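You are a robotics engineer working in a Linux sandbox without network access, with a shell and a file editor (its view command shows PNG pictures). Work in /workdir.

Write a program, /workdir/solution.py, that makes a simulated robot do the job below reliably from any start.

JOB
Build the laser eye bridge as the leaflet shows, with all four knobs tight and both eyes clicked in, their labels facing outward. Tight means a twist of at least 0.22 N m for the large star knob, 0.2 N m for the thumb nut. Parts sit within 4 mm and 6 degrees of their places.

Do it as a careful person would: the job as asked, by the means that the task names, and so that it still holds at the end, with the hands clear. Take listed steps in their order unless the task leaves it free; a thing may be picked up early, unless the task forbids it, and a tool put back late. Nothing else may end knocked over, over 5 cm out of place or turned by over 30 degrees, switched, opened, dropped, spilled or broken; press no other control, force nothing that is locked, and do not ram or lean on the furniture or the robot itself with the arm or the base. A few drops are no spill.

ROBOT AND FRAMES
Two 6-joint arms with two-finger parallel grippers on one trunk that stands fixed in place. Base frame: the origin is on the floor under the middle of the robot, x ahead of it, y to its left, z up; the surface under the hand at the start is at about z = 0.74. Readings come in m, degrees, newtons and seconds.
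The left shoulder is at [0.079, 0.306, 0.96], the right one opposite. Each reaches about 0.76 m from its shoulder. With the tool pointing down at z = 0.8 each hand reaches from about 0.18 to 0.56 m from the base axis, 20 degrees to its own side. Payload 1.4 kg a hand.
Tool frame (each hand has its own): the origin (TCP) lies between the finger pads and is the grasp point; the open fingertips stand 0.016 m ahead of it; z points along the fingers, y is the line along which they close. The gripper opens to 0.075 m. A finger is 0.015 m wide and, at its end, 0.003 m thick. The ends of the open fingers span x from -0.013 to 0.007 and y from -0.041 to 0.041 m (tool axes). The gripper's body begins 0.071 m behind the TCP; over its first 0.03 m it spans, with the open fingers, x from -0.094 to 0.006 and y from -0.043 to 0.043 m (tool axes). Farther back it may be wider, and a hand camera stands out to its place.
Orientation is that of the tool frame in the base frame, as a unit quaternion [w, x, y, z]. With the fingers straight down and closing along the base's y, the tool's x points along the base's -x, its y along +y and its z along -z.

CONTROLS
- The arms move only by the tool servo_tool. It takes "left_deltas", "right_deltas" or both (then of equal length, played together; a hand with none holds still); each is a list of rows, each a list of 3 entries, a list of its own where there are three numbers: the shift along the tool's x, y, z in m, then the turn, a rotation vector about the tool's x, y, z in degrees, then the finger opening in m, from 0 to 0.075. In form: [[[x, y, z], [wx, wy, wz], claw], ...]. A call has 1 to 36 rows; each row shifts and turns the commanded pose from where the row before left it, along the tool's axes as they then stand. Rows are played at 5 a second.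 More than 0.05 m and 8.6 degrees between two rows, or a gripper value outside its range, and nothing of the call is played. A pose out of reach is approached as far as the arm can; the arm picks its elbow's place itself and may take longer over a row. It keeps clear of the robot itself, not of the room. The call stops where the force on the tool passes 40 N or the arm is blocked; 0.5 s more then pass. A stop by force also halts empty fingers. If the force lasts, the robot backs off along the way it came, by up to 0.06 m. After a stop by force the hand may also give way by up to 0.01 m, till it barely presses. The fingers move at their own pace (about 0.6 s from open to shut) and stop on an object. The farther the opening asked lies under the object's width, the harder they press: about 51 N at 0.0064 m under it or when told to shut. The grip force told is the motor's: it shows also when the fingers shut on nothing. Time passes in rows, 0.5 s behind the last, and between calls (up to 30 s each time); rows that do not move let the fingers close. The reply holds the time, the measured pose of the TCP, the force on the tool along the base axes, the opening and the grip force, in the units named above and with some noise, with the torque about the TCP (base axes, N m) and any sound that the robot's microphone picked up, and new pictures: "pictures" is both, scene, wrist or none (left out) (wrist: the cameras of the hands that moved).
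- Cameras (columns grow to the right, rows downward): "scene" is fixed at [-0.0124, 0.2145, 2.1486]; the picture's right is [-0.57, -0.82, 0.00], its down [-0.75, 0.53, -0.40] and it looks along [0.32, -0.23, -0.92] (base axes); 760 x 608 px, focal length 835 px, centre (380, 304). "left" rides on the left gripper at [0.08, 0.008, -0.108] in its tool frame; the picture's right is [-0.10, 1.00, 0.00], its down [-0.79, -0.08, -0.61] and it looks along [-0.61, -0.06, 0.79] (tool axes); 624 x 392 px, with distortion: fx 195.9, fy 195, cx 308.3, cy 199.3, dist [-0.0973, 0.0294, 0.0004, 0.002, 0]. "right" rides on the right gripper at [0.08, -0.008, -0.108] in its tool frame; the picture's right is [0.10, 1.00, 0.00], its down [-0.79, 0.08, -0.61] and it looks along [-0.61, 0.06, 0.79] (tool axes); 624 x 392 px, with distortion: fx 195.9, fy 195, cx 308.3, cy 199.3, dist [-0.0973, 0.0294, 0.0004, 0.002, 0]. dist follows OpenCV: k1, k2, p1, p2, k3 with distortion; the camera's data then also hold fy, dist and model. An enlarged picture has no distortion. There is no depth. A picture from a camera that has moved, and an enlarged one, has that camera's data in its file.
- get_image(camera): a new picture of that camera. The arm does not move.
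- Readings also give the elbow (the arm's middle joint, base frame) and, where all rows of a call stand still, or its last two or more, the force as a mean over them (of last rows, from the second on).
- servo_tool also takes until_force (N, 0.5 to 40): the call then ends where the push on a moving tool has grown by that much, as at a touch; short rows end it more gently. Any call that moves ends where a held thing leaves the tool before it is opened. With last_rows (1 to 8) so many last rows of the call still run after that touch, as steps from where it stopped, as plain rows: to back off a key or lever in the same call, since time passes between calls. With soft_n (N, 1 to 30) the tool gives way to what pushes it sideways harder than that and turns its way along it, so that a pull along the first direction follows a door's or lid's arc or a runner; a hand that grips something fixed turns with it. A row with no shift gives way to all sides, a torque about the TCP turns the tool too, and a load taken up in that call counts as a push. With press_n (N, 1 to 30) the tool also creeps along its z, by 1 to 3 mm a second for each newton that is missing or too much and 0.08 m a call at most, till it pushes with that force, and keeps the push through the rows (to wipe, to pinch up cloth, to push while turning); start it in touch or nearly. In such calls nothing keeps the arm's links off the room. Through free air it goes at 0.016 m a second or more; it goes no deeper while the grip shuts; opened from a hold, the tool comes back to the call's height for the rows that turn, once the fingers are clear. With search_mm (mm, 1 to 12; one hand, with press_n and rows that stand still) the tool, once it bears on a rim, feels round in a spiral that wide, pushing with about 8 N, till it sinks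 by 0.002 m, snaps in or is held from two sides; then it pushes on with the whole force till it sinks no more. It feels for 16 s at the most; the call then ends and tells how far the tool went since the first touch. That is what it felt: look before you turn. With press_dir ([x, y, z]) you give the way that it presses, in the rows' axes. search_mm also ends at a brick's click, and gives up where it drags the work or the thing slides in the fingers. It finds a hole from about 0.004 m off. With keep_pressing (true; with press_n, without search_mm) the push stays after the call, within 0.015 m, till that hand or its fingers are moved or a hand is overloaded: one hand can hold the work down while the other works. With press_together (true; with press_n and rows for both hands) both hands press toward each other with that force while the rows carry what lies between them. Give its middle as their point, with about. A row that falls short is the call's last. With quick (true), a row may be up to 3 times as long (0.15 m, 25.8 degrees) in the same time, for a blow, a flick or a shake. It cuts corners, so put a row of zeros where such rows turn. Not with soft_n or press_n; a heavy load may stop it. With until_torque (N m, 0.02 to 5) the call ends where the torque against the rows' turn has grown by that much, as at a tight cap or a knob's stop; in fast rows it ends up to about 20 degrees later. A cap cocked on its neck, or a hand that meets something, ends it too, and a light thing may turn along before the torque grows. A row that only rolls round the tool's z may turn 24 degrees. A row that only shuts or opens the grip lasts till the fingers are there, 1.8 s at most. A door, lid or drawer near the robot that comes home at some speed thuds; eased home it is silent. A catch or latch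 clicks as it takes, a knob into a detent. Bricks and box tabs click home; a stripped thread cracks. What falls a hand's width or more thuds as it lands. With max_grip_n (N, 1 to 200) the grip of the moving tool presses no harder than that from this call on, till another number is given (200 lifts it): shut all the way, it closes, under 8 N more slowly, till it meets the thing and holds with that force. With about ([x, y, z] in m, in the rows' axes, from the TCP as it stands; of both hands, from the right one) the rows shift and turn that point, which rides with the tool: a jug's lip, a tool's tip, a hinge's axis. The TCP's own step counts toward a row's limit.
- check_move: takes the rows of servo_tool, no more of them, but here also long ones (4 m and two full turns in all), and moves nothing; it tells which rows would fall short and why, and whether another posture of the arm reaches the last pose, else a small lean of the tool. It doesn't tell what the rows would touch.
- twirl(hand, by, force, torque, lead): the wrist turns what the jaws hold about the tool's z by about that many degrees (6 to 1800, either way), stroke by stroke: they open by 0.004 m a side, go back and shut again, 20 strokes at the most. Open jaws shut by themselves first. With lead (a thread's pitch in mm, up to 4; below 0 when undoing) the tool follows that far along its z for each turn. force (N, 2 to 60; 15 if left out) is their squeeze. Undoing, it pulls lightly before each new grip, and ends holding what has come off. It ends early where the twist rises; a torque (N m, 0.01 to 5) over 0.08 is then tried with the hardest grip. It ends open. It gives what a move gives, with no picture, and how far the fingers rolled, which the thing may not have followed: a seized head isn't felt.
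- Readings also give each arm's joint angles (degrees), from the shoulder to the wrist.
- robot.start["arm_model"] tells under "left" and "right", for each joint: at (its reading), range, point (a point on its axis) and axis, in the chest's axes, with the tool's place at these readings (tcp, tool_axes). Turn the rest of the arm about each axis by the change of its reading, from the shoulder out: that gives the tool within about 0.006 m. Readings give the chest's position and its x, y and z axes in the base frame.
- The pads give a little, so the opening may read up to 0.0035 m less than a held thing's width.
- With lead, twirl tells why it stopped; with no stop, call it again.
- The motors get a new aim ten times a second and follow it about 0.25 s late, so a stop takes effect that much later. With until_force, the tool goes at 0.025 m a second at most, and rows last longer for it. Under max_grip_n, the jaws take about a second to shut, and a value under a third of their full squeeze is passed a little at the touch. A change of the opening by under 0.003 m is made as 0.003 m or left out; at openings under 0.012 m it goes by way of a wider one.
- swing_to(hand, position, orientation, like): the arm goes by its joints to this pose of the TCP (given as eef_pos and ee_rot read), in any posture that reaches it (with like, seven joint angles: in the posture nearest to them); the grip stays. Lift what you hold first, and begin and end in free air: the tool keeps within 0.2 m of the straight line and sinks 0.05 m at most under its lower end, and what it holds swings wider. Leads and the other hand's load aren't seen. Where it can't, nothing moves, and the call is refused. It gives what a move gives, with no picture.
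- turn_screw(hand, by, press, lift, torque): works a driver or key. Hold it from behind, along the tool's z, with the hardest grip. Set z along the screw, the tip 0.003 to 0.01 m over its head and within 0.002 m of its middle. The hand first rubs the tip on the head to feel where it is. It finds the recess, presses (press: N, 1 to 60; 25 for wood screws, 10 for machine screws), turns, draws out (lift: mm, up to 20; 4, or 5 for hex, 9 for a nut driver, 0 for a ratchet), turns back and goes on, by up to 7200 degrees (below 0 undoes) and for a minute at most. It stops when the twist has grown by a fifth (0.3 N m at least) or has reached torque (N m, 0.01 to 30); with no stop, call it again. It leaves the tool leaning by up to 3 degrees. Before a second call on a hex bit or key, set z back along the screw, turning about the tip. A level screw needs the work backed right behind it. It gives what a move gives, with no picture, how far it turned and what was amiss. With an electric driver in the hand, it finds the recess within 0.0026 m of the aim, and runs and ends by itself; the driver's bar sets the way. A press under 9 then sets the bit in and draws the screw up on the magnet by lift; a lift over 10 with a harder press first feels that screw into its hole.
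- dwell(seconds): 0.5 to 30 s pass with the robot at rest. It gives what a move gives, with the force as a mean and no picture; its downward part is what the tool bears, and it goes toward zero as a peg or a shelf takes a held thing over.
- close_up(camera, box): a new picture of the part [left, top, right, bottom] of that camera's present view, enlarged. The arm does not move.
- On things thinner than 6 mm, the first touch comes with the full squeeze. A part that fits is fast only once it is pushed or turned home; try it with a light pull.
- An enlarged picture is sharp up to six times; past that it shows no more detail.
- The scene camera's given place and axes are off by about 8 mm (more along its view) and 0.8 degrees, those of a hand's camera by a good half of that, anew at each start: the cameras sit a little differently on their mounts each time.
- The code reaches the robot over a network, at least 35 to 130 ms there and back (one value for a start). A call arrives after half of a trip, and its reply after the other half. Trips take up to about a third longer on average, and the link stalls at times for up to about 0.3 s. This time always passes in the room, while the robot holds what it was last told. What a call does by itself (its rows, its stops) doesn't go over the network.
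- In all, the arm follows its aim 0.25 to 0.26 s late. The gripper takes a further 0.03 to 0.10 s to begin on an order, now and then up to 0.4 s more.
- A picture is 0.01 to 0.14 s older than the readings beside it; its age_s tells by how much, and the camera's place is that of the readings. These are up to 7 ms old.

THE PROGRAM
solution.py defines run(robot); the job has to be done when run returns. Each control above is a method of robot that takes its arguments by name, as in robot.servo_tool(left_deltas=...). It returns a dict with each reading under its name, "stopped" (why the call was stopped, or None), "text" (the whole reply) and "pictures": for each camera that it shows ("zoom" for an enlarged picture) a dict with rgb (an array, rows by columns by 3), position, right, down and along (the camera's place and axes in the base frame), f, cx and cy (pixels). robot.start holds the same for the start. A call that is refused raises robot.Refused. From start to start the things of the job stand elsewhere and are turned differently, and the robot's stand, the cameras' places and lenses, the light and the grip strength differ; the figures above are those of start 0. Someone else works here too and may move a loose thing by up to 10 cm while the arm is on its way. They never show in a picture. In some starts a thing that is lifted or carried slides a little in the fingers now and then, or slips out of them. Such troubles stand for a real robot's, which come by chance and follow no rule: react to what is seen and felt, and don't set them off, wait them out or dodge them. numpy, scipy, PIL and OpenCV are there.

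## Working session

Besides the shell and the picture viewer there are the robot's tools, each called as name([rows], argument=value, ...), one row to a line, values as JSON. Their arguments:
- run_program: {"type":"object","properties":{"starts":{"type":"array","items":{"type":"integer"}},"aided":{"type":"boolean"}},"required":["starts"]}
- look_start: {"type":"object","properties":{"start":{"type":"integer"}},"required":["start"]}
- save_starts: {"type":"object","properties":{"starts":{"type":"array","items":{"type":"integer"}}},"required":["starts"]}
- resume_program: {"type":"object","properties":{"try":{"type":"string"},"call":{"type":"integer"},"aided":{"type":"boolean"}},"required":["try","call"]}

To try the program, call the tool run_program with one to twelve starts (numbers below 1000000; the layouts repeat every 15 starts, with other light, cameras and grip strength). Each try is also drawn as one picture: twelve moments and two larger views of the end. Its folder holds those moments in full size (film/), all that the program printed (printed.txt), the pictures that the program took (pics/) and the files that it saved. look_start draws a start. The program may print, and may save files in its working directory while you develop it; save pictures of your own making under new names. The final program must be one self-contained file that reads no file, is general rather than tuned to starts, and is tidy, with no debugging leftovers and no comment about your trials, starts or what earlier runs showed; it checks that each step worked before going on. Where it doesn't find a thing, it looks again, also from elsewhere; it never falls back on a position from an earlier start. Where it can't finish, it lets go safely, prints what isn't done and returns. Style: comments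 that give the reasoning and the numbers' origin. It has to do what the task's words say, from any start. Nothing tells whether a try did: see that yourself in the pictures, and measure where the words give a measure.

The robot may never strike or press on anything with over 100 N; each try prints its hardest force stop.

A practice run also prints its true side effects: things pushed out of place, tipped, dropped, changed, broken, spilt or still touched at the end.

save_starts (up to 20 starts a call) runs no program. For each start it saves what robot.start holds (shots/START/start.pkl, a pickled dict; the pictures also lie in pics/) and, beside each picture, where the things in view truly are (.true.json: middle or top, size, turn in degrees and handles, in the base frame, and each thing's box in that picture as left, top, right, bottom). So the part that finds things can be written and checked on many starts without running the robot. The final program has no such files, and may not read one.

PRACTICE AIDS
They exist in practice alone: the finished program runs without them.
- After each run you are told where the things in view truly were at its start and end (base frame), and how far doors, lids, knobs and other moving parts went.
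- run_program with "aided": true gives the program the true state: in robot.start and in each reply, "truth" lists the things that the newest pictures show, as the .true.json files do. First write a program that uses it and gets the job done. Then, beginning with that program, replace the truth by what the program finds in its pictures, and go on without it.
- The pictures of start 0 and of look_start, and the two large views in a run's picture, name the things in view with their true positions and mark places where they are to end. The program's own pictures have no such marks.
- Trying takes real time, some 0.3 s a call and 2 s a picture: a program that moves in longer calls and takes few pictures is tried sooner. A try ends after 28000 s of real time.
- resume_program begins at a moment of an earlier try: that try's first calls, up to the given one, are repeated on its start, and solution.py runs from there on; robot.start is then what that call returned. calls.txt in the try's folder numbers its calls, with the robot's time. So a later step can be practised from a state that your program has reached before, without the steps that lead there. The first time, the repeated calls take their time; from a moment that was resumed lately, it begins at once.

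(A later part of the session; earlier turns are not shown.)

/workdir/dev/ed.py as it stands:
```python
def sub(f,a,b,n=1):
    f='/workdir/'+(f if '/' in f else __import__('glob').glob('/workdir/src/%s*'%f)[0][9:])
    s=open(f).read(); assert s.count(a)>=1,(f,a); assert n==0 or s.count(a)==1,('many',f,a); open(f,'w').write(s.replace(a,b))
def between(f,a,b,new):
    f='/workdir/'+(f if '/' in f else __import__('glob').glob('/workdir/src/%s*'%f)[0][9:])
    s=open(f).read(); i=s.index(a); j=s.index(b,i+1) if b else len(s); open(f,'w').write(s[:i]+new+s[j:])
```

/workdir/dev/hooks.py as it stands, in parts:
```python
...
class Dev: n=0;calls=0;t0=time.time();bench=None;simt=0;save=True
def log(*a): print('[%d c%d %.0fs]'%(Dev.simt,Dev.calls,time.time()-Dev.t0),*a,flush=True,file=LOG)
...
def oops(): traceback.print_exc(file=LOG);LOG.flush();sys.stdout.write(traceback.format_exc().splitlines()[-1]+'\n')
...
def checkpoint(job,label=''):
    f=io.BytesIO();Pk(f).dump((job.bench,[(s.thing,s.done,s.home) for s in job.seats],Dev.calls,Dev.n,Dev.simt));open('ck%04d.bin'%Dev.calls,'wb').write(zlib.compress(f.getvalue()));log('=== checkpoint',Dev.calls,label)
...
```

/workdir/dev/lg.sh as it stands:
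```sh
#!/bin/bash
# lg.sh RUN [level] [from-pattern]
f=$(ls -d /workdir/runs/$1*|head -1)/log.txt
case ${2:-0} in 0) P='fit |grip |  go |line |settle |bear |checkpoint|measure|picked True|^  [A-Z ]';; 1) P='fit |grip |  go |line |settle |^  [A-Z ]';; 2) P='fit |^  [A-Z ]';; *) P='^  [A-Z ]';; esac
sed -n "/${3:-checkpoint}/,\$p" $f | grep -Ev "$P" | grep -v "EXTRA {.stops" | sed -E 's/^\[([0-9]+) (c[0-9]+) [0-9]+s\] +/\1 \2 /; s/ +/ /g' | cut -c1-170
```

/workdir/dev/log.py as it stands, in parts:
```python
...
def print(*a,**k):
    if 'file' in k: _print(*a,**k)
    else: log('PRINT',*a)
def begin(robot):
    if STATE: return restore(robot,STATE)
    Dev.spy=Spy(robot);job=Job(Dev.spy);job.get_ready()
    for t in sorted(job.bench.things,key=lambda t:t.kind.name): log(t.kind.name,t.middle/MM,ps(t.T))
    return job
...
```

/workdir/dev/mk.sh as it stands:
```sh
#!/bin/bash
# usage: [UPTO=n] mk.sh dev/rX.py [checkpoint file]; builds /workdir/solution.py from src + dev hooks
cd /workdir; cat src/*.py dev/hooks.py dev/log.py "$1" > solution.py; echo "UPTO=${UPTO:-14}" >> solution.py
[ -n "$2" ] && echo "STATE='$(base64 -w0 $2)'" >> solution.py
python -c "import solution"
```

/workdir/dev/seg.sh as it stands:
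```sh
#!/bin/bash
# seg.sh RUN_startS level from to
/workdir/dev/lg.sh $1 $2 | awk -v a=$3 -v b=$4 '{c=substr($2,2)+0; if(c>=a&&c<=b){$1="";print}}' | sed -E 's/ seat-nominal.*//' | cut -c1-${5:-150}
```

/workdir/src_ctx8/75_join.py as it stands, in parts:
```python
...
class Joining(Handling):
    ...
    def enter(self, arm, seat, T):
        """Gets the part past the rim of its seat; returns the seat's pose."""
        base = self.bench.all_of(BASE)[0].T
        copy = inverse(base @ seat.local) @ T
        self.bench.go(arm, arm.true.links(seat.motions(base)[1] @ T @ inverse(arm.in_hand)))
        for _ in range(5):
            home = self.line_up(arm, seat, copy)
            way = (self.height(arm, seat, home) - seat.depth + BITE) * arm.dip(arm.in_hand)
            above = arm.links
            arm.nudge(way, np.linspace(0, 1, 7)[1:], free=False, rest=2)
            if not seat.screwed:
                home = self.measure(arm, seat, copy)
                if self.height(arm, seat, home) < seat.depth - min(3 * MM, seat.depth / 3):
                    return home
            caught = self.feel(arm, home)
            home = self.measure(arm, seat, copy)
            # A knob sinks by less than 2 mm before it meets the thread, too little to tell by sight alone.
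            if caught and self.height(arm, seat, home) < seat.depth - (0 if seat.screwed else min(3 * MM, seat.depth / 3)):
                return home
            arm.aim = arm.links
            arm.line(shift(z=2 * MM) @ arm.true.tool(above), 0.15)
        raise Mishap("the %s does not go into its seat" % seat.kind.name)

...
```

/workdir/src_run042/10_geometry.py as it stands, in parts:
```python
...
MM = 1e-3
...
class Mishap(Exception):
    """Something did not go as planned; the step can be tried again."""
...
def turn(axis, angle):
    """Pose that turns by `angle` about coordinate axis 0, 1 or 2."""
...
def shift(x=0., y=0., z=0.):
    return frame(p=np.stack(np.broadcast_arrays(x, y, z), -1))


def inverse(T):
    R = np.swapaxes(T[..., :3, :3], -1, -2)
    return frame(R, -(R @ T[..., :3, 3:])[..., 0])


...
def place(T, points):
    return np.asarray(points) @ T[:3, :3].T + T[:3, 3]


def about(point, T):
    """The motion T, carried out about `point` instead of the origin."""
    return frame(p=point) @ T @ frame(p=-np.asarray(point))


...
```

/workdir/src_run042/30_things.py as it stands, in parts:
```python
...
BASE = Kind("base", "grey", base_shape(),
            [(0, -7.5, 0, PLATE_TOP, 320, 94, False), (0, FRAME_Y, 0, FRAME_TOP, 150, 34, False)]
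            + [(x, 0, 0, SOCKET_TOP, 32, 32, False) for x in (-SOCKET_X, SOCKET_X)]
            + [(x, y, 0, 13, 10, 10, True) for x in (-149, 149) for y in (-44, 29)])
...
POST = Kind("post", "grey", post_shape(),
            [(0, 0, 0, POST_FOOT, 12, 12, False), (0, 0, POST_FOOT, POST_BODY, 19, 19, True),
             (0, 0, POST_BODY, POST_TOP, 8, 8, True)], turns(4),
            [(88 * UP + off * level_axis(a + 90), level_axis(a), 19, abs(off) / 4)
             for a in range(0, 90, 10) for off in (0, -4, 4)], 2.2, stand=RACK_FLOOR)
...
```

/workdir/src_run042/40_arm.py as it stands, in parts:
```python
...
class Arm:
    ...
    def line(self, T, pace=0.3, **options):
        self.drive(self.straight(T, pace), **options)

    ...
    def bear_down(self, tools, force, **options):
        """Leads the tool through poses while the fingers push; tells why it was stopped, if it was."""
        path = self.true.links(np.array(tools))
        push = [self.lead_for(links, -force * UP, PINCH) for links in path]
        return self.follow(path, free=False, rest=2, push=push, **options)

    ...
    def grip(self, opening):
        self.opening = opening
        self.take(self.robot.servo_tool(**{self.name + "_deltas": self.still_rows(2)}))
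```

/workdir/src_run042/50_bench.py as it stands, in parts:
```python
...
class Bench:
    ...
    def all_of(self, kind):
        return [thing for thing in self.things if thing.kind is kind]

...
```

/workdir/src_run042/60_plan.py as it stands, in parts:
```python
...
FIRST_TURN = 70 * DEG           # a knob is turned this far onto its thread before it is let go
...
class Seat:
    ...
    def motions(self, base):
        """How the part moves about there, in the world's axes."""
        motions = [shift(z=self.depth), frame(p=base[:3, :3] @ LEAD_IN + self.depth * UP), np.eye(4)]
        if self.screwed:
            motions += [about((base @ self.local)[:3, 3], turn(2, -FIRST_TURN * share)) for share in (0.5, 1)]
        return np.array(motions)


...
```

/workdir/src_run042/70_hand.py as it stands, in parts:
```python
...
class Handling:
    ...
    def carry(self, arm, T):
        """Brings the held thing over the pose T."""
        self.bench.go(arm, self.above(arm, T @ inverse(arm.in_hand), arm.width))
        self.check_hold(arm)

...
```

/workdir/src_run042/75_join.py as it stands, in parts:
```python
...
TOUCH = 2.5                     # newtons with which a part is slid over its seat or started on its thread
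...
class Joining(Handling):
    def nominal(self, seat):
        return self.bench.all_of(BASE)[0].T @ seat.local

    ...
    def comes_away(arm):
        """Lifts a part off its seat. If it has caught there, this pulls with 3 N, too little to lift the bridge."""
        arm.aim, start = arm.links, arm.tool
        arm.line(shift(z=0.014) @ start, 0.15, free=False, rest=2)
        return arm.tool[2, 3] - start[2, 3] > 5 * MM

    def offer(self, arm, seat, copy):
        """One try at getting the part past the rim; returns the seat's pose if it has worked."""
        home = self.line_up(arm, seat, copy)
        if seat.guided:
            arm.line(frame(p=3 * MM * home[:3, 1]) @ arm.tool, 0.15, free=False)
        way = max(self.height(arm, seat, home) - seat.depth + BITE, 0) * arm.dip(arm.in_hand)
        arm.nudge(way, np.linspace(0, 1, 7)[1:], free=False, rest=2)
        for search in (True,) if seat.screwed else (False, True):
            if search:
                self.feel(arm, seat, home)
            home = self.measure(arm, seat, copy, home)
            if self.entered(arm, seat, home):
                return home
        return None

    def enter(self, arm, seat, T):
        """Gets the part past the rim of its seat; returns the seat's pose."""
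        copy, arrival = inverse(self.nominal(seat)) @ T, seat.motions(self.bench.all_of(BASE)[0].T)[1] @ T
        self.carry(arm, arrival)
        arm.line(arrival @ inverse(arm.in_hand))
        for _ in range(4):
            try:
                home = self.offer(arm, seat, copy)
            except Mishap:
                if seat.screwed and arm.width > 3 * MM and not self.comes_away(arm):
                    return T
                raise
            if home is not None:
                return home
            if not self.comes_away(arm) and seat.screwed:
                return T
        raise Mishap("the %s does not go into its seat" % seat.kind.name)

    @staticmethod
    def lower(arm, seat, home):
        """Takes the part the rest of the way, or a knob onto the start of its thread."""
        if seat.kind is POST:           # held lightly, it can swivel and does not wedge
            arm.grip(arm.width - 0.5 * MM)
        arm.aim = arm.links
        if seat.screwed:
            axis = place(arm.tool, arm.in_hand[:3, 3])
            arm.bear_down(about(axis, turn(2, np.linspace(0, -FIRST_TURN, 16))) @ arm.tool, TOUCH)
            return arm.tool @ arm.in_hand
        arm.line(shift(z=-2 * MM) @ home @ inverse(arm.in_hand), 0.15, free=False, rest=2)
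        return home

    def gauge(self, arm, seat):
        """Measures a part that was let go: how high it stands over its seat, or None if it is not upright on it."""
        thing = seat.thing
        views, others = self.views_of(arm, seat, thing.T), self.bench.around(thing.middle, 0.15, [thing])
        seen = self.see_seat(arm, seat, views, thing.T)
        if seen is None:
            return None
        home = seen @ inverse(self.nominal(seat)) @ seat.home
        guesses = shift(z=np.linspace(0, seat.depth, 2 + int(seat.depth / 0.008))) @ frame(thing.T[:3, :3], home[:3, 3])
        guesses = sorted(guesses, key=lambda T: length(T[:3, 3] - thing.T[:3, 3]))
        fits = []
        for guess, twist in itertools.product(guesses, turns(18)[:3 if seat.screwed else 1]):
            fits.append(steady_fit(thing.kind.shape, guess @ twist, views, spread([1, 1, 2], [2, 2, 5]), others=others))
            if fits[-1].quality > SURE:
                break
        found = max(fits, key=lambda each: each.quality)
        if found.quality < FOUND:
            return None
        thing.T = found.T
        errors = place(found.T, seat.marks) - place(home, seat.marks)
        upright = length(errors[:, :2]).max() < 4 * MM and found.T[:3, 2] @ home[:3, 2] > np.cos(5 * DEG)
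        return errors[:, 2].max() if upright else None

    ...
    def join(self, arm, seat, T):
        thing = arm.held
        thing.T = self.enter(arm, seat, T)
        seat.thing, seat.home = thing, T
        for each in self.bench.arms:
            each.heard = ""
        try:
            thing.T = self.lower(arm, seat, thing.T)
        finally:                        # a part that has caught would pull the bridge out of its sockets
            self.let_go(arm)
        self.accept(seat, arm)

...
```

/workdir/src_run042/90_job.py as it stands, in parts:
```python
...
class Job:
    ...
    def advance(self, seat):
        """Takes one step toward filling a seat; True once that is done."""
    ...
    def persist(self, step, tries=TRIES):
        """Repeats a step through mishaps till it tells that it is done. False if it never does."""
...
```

View /workdir/runs/042_start67/film.png

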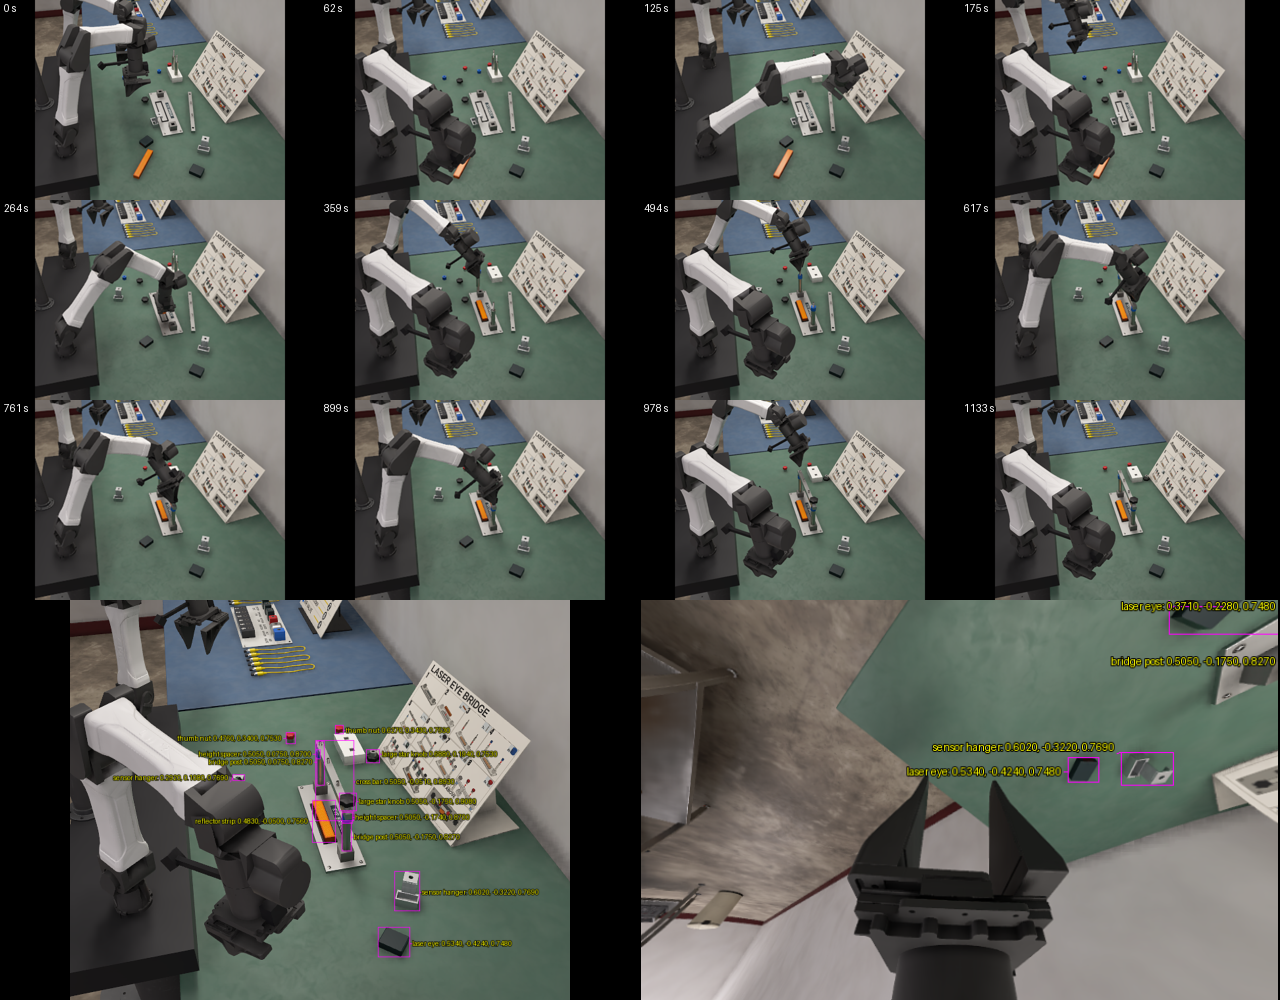

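```bash
cd /workdir && dev/seg.sh 042_start67 3 578 624 135 | grep -v "line err\|=== \| go " | head -60; ls runs/042_start67/pics | tail -32 | tr '\n' ' '
```

```text
 c578 fit star knob q 0.93 n 212 [0.25 0.81 1.15 | -0.05 0.07 0.07] pic 266
 c579 grip 0.0 -> 33.5 59.8 moved [-0.12 1.27 -0.34 | 0.01 0.04 0.03]
 c581 fit star knob q 0.99 n 171 [0.04 1.14 0.17 | 0.24 -0.29 -0.08] pic 267
 c581 picked True moved [0.58 -0.22 1.50 | 0.15 0.06 -0.03] in hand pinch [-0.86 -1.37 20.36]
 c583 fit star knob q 0.97 n 163 [0.42 -0.20 -0.23 | 0.03 0.09 0.04] pic 268
 c586 fit star knob q 0.98 n 227 [0.04 -0.04 -0.13 | -0.02 0.14 -0.01] pic 269
 c586 fit seat q 0.66 n 656 [2.63 -1.34 0.06 | 0.01 -0.00 -0.23] pic 271
 c586 measure: part-home [-8.78 1.47 21.55 | -0.22 0.12 0.30] depth 9.0
 c588 settle [-0.94 -2.03 0.26 | -0.05 0.01 -0.35] -> [0.19 0.23 0.48 | 0.49 -0.31 0.09] True 1
 c590 fit star knob q 0.97 n 224 [-0.07 0.04 0.06 | 0.02 0.02 0.03] pic 273
 c590 fit seat q 0.69 n 615 [2.65 -0.98 0.12 | 0.01 -0.00 -0.21] pic 275
 c590 measure: part-home [0.05 -0.87 12.84 | -0.67 -0.16 -0.07] depth 9.0
 c592 bear 2.5 err [-3.06 0.60 0.22 | 0.06 0.39 -0.03] F [-4.2, 1.9, 0.8] tw 0.03 w 33.5
 c593 bear 2.5 err [3.48 -0.92 0.53 | -0.15 -0.88 0.11] F [4.1, -1.8, 2.6] tw -0.03 w 33.5
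 c594 bear 2.5 err [-3.60 0.64 0.36 | -0.06 0.24 -0.03] F [-4.7, 1.7, 2.1] tw 0.01 w 33.5
 c595 bear 2.5 err [3.26 -0.11 0.40 | 0.03 -0.82 0.06] F [3.6, -1.3, 3.1] tw -0.05 w 33.5
 c596 bear 2.5 err [-1.09 -3.42 0.28 | -0.59 -0.02 -0.25] F [-4.9, 0.8, 1.9] tw 0.05 w 33.5
 c597 bear 2.5 err [0.39 3.50 0.45 | 0.42 -0.02 0.19] F [-4.1, 4.0, 1.6] tw -0.05 w 33.5
 c598 bear 2.5 err [-0.14 -0.07 0.28 | 0.08 -0.08 0.13] F [1.7, -1.9, 3.1] tw 0.08 w 33.5
 c598 feel [-0.10 -0.03 0.29 | 0.08 -0.08 0.13]
 c600 fit star knob q 0.98 n 232 [0.03 -0.02 -0.05 | -0.03 0.10 0.01] pic 277
 c600 fit seat q 0.76 n 593 [2.08 -0.85 0.23 | 0.01 -0.00 -0.29] pic 279
 c600 measure: part-home [2.31 -1.95 9.22 | -0.59 -0.22 0.13] depth 9.0
 c601 bear 2.5 err [-2.67 -0.55 -0.13 | 0.07 0.63 0.11] F [-5.6, -0.2, 0.5] tw 0.05 w 33.5
 c603 SOUND heard: thud
 c603 EXTRA {'heard': 'thud'}
 c603 grip 37.0 -> 36.5 0.1 moved [1.30 -0.63 0.18 | -0.13 -0.33 -0.02]
 c605 grip 45.5 -> 45.5 0.1 moved [1.20 -0.18 1.89 | -0.08 -0.27 0.02]
 c607 fit seat q 0.52 n 343 [0.86 -0.24 0.49 | 0.00 0.00 -0.16] pic 281
 c607 fit star knob q 0.18 n 57 [0.55 -0.44 5.69 | -0.44 -0.25 -0.17] pic 283
 c607 fit star knob q 0.21 n 72 [0.64 0.14 -0.52 | -0.13 0.03 0.51] pic 285
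 c607 fit star knob q 0.18 n 73 [0.65 -0.00 -0.60 | -0.29 -0.81 -0.95] pic 287
 c607 fit star knob q 0.12 n 59 [0.57 0.28 -0.90 | -0.24 0.59 -0.03] pic 289
 c607 fit star knob q 0.18 n 69 [0.64 0.02 0.01 | -0.03 -0.12 0.90] pic 291
 c607 fit star knob q 0.16 n 71 [0.63 -0.21 -0.08 | 0.46 -0.30 0.76] pic 293
 c607 fit star knob q 0.13 n 55 [0.59 0.06 -0.31 | -0.44 0.21 0.97] pic 295
 c607 fit star knob q 0.11 n 42 [0.22 0.72 -3.57 | -2.40 0.03 1.90] pic 297
 c607 fit star knob q 0.09 n 51 [0.59 -0.02 0.17 | -0.09 0.22 1.12] pic 299
 c607 gauge star knob None [1.44 -3.33 9.32 | -0.97 0.76 -70.05]
 c610 grip 75.0 -> 75.1 0.1 moved [-0.20 -0.07 -0.57 | 0.22 -0.06 -0.10]
 c612 fit seat q 0.60 n 539 [0.44 -1.58 1.03 | -0.00 -0.00 0.06] pic 301
 c612 fit star knob q 0.15 n 60 [1.38 0.83 2.08 | -1.08 2.01 0.69] pic 303
 c612 fit star knob q 0.10 n 46 [0.50 0.42 0.69 | -0.56 0.29 -0.72] pic 305
 c612 fit star knob q 0.11 n 56 [1.18 0.59 0.92 | -0.04 3.99 -3.94] pic 307
 c612 fit star knob q 0.10 n 47 [1.15 0.55 3.19 | -0.19 0.88 -0.43] pic 309
 c612 fit star knob q 0.12 n 57 [1.49 0.64 4.37 | -0.74 0.68 -1.21] pic 311
 c612 fit star knob q 0.11 n 55 [1.69 0.00 4.68 | 0.41 4.08 -4.04] pic 313
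 c612 fit star knob q 0.11 n 49 [1.89 0.17 6.99 | -0.08 1.26 -0.65] pic 315
 c612 fit star knob q 0.09 n 43 [-0.28 -0.26 0.25 | 0.75 -0.67 -1.29] pic 317
 c612 fit star knob q 0.13 n 60 [2.40 0.01 8.31 | 0.45 4.34 -3.13] pic 319
 c612 gauge star knob None [1.44 -3.33 9.32 | -0.97 0.76 -70.05]
 c615 fit seat q 0.67 n 605 [0.58 -1.10 0.11 | 0.00 0.00 -0.15] pic 321
 c615 fit star knob q 0.09 n 28 [0.00 0.04 -0.07 | 0.09 0.26 -0.25] pic 323
 c615 fit star knob q 0.12 n 34 [-2.42 -2.55 -0.25 | 3.57 -2.83 8.05] pic 325
 c615 fit star knob q 0.13 n 37 [-0.93 -1.08 -0.08 | 1.33 -1.36 4.36] pic 327
 c615 fit star knob q 0.09 n 32 [-0.15 0.11 -0.32 | -0.02 -0.25 -1.50] pic 329
 c615 fit star knob q 0.08 n 25 [-1.44 -2.94 1.41 | 4.39 -0.73 8.54] pic 331
 c615 fit star knob q 0.16 n 43 [-0.28 -1.58 1.52 | 2.07 -0.37 4.76] pic 333
 c615 fit star knob q 0.07 n 26 [0.51 -0.18 0.86 | 0.22 0.77 0.08] pic 335
 c615 fit star knob q 0.07 n 29 [-0.02 3.13 -2.95 | -4.19 -0.45 -3.94] pic 337
739_zoom.json 739_zoom.png 741_left.json 741_left.png 744_right.json 744_right.png 745_zoom.json 745_zoom.png 747_right.json 747_right.png 748_zoom.json 748_zoom.png 750_right.json 750_right.png 752_right.json 752_right.png 753_zoom.json 753_zoom.png 755_right.json 755_right.png 756_zoom.json 756_zoom.png 757_zoom.json 757_zoom.png 759_right.json 759_right.png 760_zoom.json 760_zoom.png 761_zoom.json 761_zoom.png 762_zoom.json 762_zoom.png 
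```

```bash
cd /workdir && cat > dev/t45.py <<'EOF'
import glob,re,numpy as np
rows=[]
for f in sorted(glob.glob('/workdir/runs/03[89]_*/log.txt')+glob.glob('/workdir/runs/04[2-9]_*/log.txt')):
    L=open(f).read().splitlines()
    for i,l in enumerate(L):
        if ' feel [' in l:
            m=next(x for x in L[i:] if 'measure:' in x or 'PRINT' in x)
            if 'PRINT' in m: continue
            kind=re.search(r'fit (.*) q',next(x for x in L[i:] if ' fit ' in x))[1]
            if kind not in('star knob','thumb nut'): continue
            pre=next(x for x in L[i::-1] if 'measure:' in x)
            v=lambda m:np.array(re.search(r'part-home \[(.*?) \|',m)[1].split(),float)
            d=float(re.search(r'depth ([\d.]+)',m)[1])
            nx=next(x for x in L[i:] if ' gauge ' in x or 'AWAY' in x or 'PRINT' in x)
            b=[x for x in L[i-8:i] if 'bear' in x]
            errs=np.array([re.search(r'err \[(.*?) \|',x)[1].split() for x in b],float)
            k=L.index(m);after=L[k+1]
            rows.append((v(m)[2]-d,'%s %s %s pre %s post %s h %.2f | %s | %s'%(f[14:17]+f[23:25],re.search(r'c\d+',l)[0],kind[:4],(v(pre)[:2]).round(1),v(m)[:2].round(1),v(m)[2]-d,re.sub(r'.*err (\[.*?) \|.*tw (\S+).*',r'\1] \2',after) if 'bear' in after else '',re.sub(r'.*(gauge \w+ \w+|AWAY)',r'',nx).split('|')[0])))
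rows.sort()
print(len(rows),np.percentile([r[0] for r in rows],[5,25,50,75,90]).round(2))
for r in rows[-34:]: print(r[1])
EOF
python dev/t45.py; python - <<'EOF'
import cv2,numpy as np
I=[cv2.resize(cv2.imread('/workdir/runs/042_start67/d%04d.jpg'%n),(624,392)) for n in (274,276,278,280)]
cv2.imwrite('/workdir/v.png',np.vstack([np.hstack(I[:2]),np.hstack(I[2:])]))
EOF
```

```text
91 [-1.66 -1.   -0.45  0.02  0.57]
04266 c1106 thum pre [0.1 0. ] post [-2.   0.5] h -0.24 | [1.82 0.23 -0.45] 0.08 |  None [1.07 0.89 7.76 
03953 c1022 thum pre [ 0.6 -0.5] post [-2.9  0.8] h -0.17 | [0.53 0.48 -0.20] 0.05 |  7.7 [1.02 -0.34 8.12 
03961 c840 thum pre [ 1.2 -1.8] post [-1.7  0.9] h -0.16 | [2.34 0.70 -0.07] 0.04 |  8.2 [4.87 1.06 9.05 
03951 c953 thum pre [ 0.1 -0.2] post [-1.  -0.8] h -0.09 | [0.31 0.58 -0.17] 0.03 |  8.5 [-0.50 -0.62 8.46 
03963 c1023 thum pre [ 0.4 -0. ] post [-1.9  0.2] h -0.09 | [0.56 -0.06 -0.12] 0.06 |  7.8 [0.08 0.70 7.74 
03959 c940 thum pre [-0.4  0.3] post [-3.  1.] h -0.08 | [0.23 0.60 -0.04] 0.06 |  None [0.22 0.87 7.19 
03950 c769 thum pre [-0.   0.3] post [-1.5  0.2] h -0.07 | [0.60 0.29 0.10] 0.05 |  7.8 [-0.67 -0.23 8.54 
04268 c772 thum pre [0.1 0.4] post [-1.4  0. ] h -0.02 | [0.34 -0.77 -0.07] 0.08 |  8.2 [-0.44 -1.27 8.69 
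03964 c942 thum pre [ 0.5 -0.7] post [-1.4  0.4] h -0.01 | [0.22 0.21 -0.20] 0.08 |  8.8 [0.78 -0.16 9.07 
04265 c788 thum pre [ 0.8 -0.9] post [-1.7  0.2] h 0.00 | [0.45 -0.33 0.05] 0.05 |  8.0 [0.37 -0.27 8.18 
03960 c881 thum pre [-0.  -0.4] post [-3.   0.4] h 0.01 | [0.61 0.46 -0.38] 0.02 |  None [0.25 0.83 6.99 
03857 c1102 thum pre [ 0.6 -0.4] post [-1.2 -0.3] h 0.03 | [-0.03 0.40 -0.12] 0.07 |  6.6 [-0.07 -0.34 8.05 
03956 c892 thum pre [-0.3 -0. ] post [-1.2 -2. ] h 0.07 | [0.17 -0.30 0.15] 0.1 |  8.0 [-0.05 -2.71 7.99 
04266 c955 thum pre [-0.2  0.6] post [-1.3 -1.5] h 0.08 | [0.60 -0.25 -0.04] 0.05 |  8.3 [0.85 -0.94 7.85 
03950 c1007 thum pre [0.3 0.2] post [-1.6 -1. ] h 0.10 | [-0.07 -0.18 -0.23] 0.06 |  8.3 [-0.94 -0.51 8.04 
03960 c720 thum pre [0.6 0.1] post [-1.3 -1.2] h 0.10 | [0.57 0.05 0.13] 0.05 |  7.8 [1.07 -1.38 8.09 
03958 c975 thum pre [-0. -1.] post [-2.5  0.7] h 0.11 | [0.76 -0.07 -0.39] 0.06 |  9.1 [0.21 -0.33 9.07 
04269 c867 thum pre [0.7 0.4] post [-1.7  0.5] h 0.17 | [0.26 0.41 -0.46] 0.06 |  8.3 [0.65 0.28 7.97 
04270 c1078 thum pre [0.4 0. ] post [-1.4 -1.1] h 0.21 | [-0.05 -0.33 -0.28] 0.04 |  7.5 [0.75 0.28 8.58 
04267 c598 star pre [ 0.  -0.9] post [ 2.3 -2. ] h 0.22 | [-2.67 -0.55 -0.13] 0.05 |  None [1.44 -3.33 9.32 
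03852 c1026 thum pre [ 0.7 -0.8] post [-2.   0.6] h 0.28 | [-0.27 0.45 -0.16] 0.1 |  8.1 [0.46 0.15 8.06 
03961 c1024 thum pre [-2.   0.5] post [-1.8  0.9] h 0.28 | [-0.09 -0.44 -0.23] 0.03 |  8.1 [-0.04 0.63 8.53 
03959 c757 thum pre [-0.  -0.3] post [-1.3 -1.4] h 0.43 | [-0.05 -0.15 0.52] 0.05 |  8.0 [0.67 -1.28 8.36 
03955 c1133 thum pre [ 0.7 -0.3] post [-1.8 -0.2] h 0.56 | [-0.41 -0.03 -0.38] 0.06 |  8.0 [-0.52 0.14 8.09 
04269 c1108 thum pre [-0.1  0.2] post [-1.8 -0.8] h 0.57 | [0.26 0.43 -0.60] 0.08 |  9.5 [0.05 -0.34 8.67 
03854 c1190 thum pre [ 0.8 -0.5] post [-1.7 -0.8] h 0.59 | [-0.10 0.53 -0.51] 0.04 |  9.2 [-0.27 -0.69 8.34 
03955 c1109 thum pre [-0.3  0. ] post [-1.9 -0.2] h 0.64 |  |  True [-0.60 0.18 9.79 
03955 c1090 thum pre [ 0.4 -0.9] post [-1.9 -0.2] h 0.66 |  |  True [-1.52 0.27 7.11 
03955 c1053 thum pre [-0.   0.1] post [-2.  -0.1] h 0.69 |  |  True [1.17 -0.58 14.98 
03955 c1035 thum pre [0.2 0.3] post [-2.2  0. ] h 0.79 |  |  True [0.46 -0.16 13.25 
03962 c494 star pre [ 0.3 -0.4] post [ 1.7 -2.6] h 1.09 |  |  True [0.64 -0.35 13.65 
03962 c511 star pre [ 0.8 -0.1] post [ 2.2 -0.8] h 1.11 |  |  True [0.05 0.10 12.09 
03962 c791 thum pre [ 0.6 -0.3] post [1.4 0.1] h 1.33 |  |  True [-0.86 1.05 9.78 
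03959 c919 thum pre [ 0.5 -0.9] post [ 1.8 -1.6] h 1.76 |  |  True [-0.25 -0.13 10.95 
```

View /workdir/v.png

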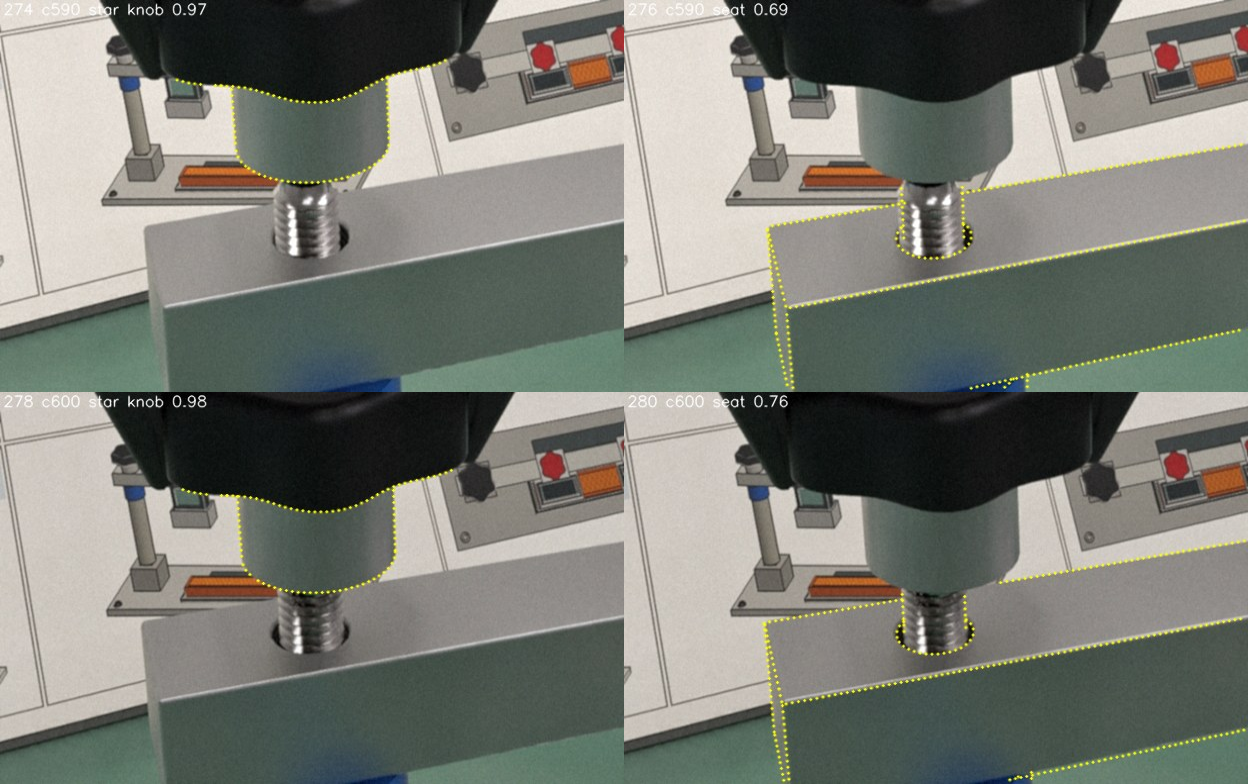

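```bash
cd /workdir; grep -h "AWAY" runs/0[2-4]*/log.txt | awk '{print $5}' | sort | uniq -c; grep "AWAY False" runs/0[2-4]*/log.txt | cut -c1-130 | head -20
```

```text
     15 True
```

```bash
cd /workdir && cat > /tmp/e6.py <<'EOF'
exec(open('/workdir/dev/ed.py').read())
sub('75','''    def offer(self, arm, seat, copy):
        """One try at getting the part past the rim; returns the seat's pose if it has worked."""''','''    def takes_thread(self, arm):
        """Gives a knob its first turn and tries it with a light pull. If it comes away, it is turned back."""
        def turned(angle):
            return about(place(arm.tool, arm.in_hand[:3, 3]), turn(2, np.linspace(0, angle, 16))) @ arm.tool

        arm.aim = arm.links
        arm.bear_down(turned(-FIRST_TURN), TOUCH)
        started = arm.tool
        if self.comes_away(arm):
            arm.aim = arm.links
            arm.bear_down(turned(FIRST_TURN), 0)
            return False
        arm.line(started, 0.15, free=False)
        return True

    def offer(self, arm, seat, copy):
        """One try at getting the part past the rim; returns the seat's pose if it has worked."""''')
between('75','''    def enter(self''','''    def gauge(''','''    def enter(self, arm, seat, T):
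        """Gets the part past the rim of its seat, or a knob onto its thread; returns the pose in which it is to be left."""
        copy, arrival = inverse(self.nominal(seat)) @ T, seat.motions(self.bench.all_of(BASE)[0].T)[1] @ T
        self.carry(arm, arrival)
        arm.line(arrival @ inverse(arm.in_hand))
        for _ in range(4):
            try:
                home = self.offer(arm, seat, copy)
                if not seat.screwed:
                    if home is not None:
                        return home
                    self.comes_away(arm)
                elif not self.comes_away(arm) if home is None else self.takes_thread(arm):
                    return arm.tool @ arm.in_hand
            except Mishap:
                if seat.screwed and arm.width > 3 * MM and not self.comes_away(arm):
                    return arm.tool @ arm.in_hand
                raise
        raise Mishap("the %s does not go into its seat" % seat.kind.name)

    @staticmethod
    def lower(arm, seat, home):
        """Takes the part the rest of the way."""
        if seat.kind is POST:           # held lightly, it can swivel and does not wedge
            arm.grip(arm.width - 0.5 * MM)
        arm.aim = arm.links
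        arm.line(shift(z=-2 * MM) @ home @ inverse(arm.in_hand), 0.15, free=False, rest=2)

''')
sub('75','''            thing.T = self.lower(arm, seat, thing.T)
''','''            if not seat.screwed:
                self.lower(arm, seat, thing.T)
''')
EOF
python /tmp/e6.py; cat > dev/r6.py <<'EOF'
def run(robot):
    job=begin(robot);Dev.v=2
    try:
        seat=next(s for s in job.seats if not s.done)
        job.persist(lambda:job.advance(seat) or (seat.thing and not seat.thing.loose),8)
    except Exception: oops()
    checkpoint(job,'end')
EOF
ls runs/042_start67/ck*.bin | tr '\n' ' '; grep -n "checkpoint" runs/042_start67/log.txt | sed -n 18,40p | cut -c1-90; dev/mk.sh dev/r6.py runs/042_start67/ck0581.bin; sed -n 578,584p runs/042_start67/calls.txt | cut -c1-100
```

```text
runs/042_start67/ck0095.bin runs/042_start67/ck0106.bin runs/042_start67/ck0118.bin runs/042_start67/ck0122.bin runs/042_start67/ck0133.bin runs/042_start67/ck0164.bin runs/042_start67/ck0177.bin runs/042_start67/ck0208.bin runs/042_start67/ck0219.bin runs/042_start67/ck0240.bin runs/042_start67/ck0253.bin runs/042_start67/ck0283.bin runs/042_start67/ck0295.bin runs/042_start67/ck0326.bin runs/042_start67/ck0328.bin runs/042_start67/ck0343.bin runs/042_start67/ck0408.bin runs/042_start67/ck0419.bin runs/042_start67/ck0455.bin runs/042_start67/ck0568.bin runs/042_start67/ck0581.bin runs/042_start67/ck0616.bin runs/042_start67/ck0620.bin runs/042_start67/ck0715.bin 384:[597 c419 651s] === checkpoint 419 star knob held
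418:[642 c455 722s] === checkpoint 455 star knob
500:[902 c568 1071s] === checkpoint 568 star knob
516:[921 c581 1082s] === checkpoint 581 star knob held
582:[972 c616 1144s] === checkpoint 616 star knob
591:[977 c620 1147s] === checkpoint 620 star knob
750:    checkpoint(self,seat.kind.name+(' held' if self.holder() else ''));return f(self,s
758:[1126 c715 1269s] === checkpoint 715 end
578 918.4 s close_up
579 919.7 s servo_tool
580 921.5 s servo_tool
581 921.5 s close_up
582 926.7 s servo_tool
583 926.8 s close_up
584 928.6 s servo_tool
```

resume_program(try="042_start67", call=581)

```text
start 67: the program ran to its end; ended at 964 s after 29 calls; force stops 0; side effects: none; picture: runs/043_start67/film.png
truly, at the start (base frame, m): cross bar middle [0.626, -0.08, 0.754], turned 75.0 degrees; bridge post middle [0.63, 0.27, 0.823], turned -90.0 degrees; height spacer middle [0.552, 0.299, 0.749], turned -128.0 degrees; sensor hanger middle [0.442, -0.122, 0.769], turned -86.0 degrees; bridge post middle [0.63, 0.21, 0.823], turned -90.0 degrees; height spacer middle [0.343, 0.282, 0.749], turned -56.0 degrees; sensor hanger middle [0.602, -0.322, 0.769], turned -30.0 degrees; reflector strip middle [0.338, -0.34, 0.748], turned 55.0 degrees; large star knob middle [0.419, 0.047, 0.753], turned 86.0 degrees; thumb nut middle [0.627, 0.343, 0.753], turned -20.0 degrees; laser eye middle [0.371, -0.228, 0.748], turned 122.0 degrees; large star knob middle [0.421, 0.218, 0.753], turned 2.0 degrees; thumb nut middle [0.476, 0.34, 0.753], turned 88.0 degrees; laser eye middle [0.534, -0.424, 0.748], turned 47.0 degrees
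truly, at the end (base frame, m): cross bar middle [0.505, -0.051, 0.893], turned 90.0 degrees; bridge post middle [0.505, -0.175, 0.827], turned -91.0 degrees; height spacer middle [0.505, 0.075, 0.87], turned -161.0 degrees; sensor hanger middle [0.292, 0.108, 0.769], turned -20.0 degrees; bridge post middle [0.505, 0.075, 0.827], turned -90.0 degrees; height spacer middle [0.505, -0.174, 0.87], turned -29.0 degrees; sensor hanger middle [0.602, -0.322, 0.769], turned -30.0 degrees; reflector strip middle [0.483, -0.05, 0.756], turned -90.0 degrees; large star knob middle [0.505, -0.175, 0.908], turned 95.0 degrees; thumb nut middle [0.627, 0.343, 0.753], turned -20.0 degrees; laser eye middle [0.371, -0.228, 0.748], turned 122.0 degrees; large star knob middle [0.505, 0.075, 0.916], turned 9.0 degrees; thumb nut middle [0.476, 0.34, 0.753], turned 88.0 degrees; laser eye middle [0.534, -0.424, 0.748], turned 47.0 degrees; leaflet middle [0.826, 0.023, 0.873], turned -83.0 degrees
```

```bash
cd /workdir && dev/seg.sh 043_start67 3 578 724 135 | grep -v "=== \| go \| fit " | head -70
```

```text
 c584 line err [-1.41 -0.43 -2.70 | 0.39 0.14 -0.16] F [0.1, 0.3, 1.2] sag [-0.12 -0.42 0.17 -0.18 -0.51 -0.22]
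 c586 measure: part-home [-8.57 1.01 21.71 | -0.39 -0.05 0.38] depth 9.0
 c587 line err [-0.73 -1.61 -0.52 | 0.02 0.04 -0.28] F [-3.5, 1.6, -1.4] sag [-0.18 -0.4 0.18 -0.2 -0.49 -0.19]
 c588 settle [-0.75 -1.62 -0.52 | 0.02 0.04 -0.28] -> [-0.52 -0.44 -1.10 | 0.30 -0.03 -0.08] True 1
 c590 measure: part-home [-0.06 0.21 13.82 | -0.56 -0.40 -0.13] depth 9.0
 c592 bear 2.5 err [-3.44 0.73 0.05 | 0.13 0.50 -0.06] F [-4.2, 2.2, 0.6] tw 0.05 w 33.5
 c593 bear 2.5 err [2.19 -0.68 -1.36 | 0.28 -0.26 -0.02] F [4.6, -2.8, 2.5] tw -0.04 w 33.5
 c594 bear 2.5 err [-6.16 0.87 -1.62 | 0.51 0.96 -0.00] F [-6.1, 2.1, 0.6] tw 0.05 w 33.5
 c595 bear 2.5 err [2.40 0.64 -1.48 | 0.23 -0.37 -0.05] F [5.6, -2.4, 1.4] tw -0.06 w 33.5
 c596 bear 2.5 err [-2.87 -3.66 -1.76 | 0.26 0.09 -0.88] F [-5.3, 0.4, 0.2] tw 0.1 w 33.5
 c597 bear 2.5 err [-0.17 4.03 -1.62 | 0.84 0.37 -0.08] F [-3.5, 3.9, 0.6] tw -0.07 w 33.5
 c598 bear 2.5 err [-1.53 1.09 -1.35 | 0.28 0.40 -0.30] F [3.5, -3.3, 2.9] tw 0.08 w 33.5
 c598 feel [-1.71 1.19 -1.38 | 0.28 0.40 -0.30]
 c600 measure: part-home [-0.56 1.25 8.18 | -0.06 1.47 -0.24] depth 9.0
 c601 bear 2.5 err [0.49 -1.25 -0.43 | -0.05 0.30 0.05] F [-3.9, 0.3, 0.4] tw 0.06 w 33.5
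 c602 line False err [-1.78 0.71 11.08 | -0.28 -0.54 0.44] F [-2.2, 0.5, -5.6] sag [-0.18 -0.4 0.18 -0.2 -0.43 -0.19]
 c602 AWAY False [1.78 -0.71 2.92 | 0.28 0.54 -0.44]
 c603 line False err [-1.50 0.71 -0.31 | -0.12 -0.36 0.18] F [-1.4, 0.7, 2.7] sag [-0.18 -0.4 0.18 -0.2 -0.43 -0.19]
 c605 grip 37.0 -> 36.5 0.1 moved [0.74 -0.37 0.61 | -0.11 -0.21 -0.01]
 c607 grip 45.5 -> 45.5 0.0 moved [0.56 0.06 0.61 | -0.01 -0.11 0.03]
 c609 gauge star knob 6.6 [0.89 0.22 8.24 | 0.09 0.27 -70.68]
 c610 line err [-1.33 0.86 0.24 | 0.07 0.39 0.26] F [-3.4, 1.5, -1.4] sag [-0.18 -0.43 0.2 -0.08 -0.43 -0.34]
```

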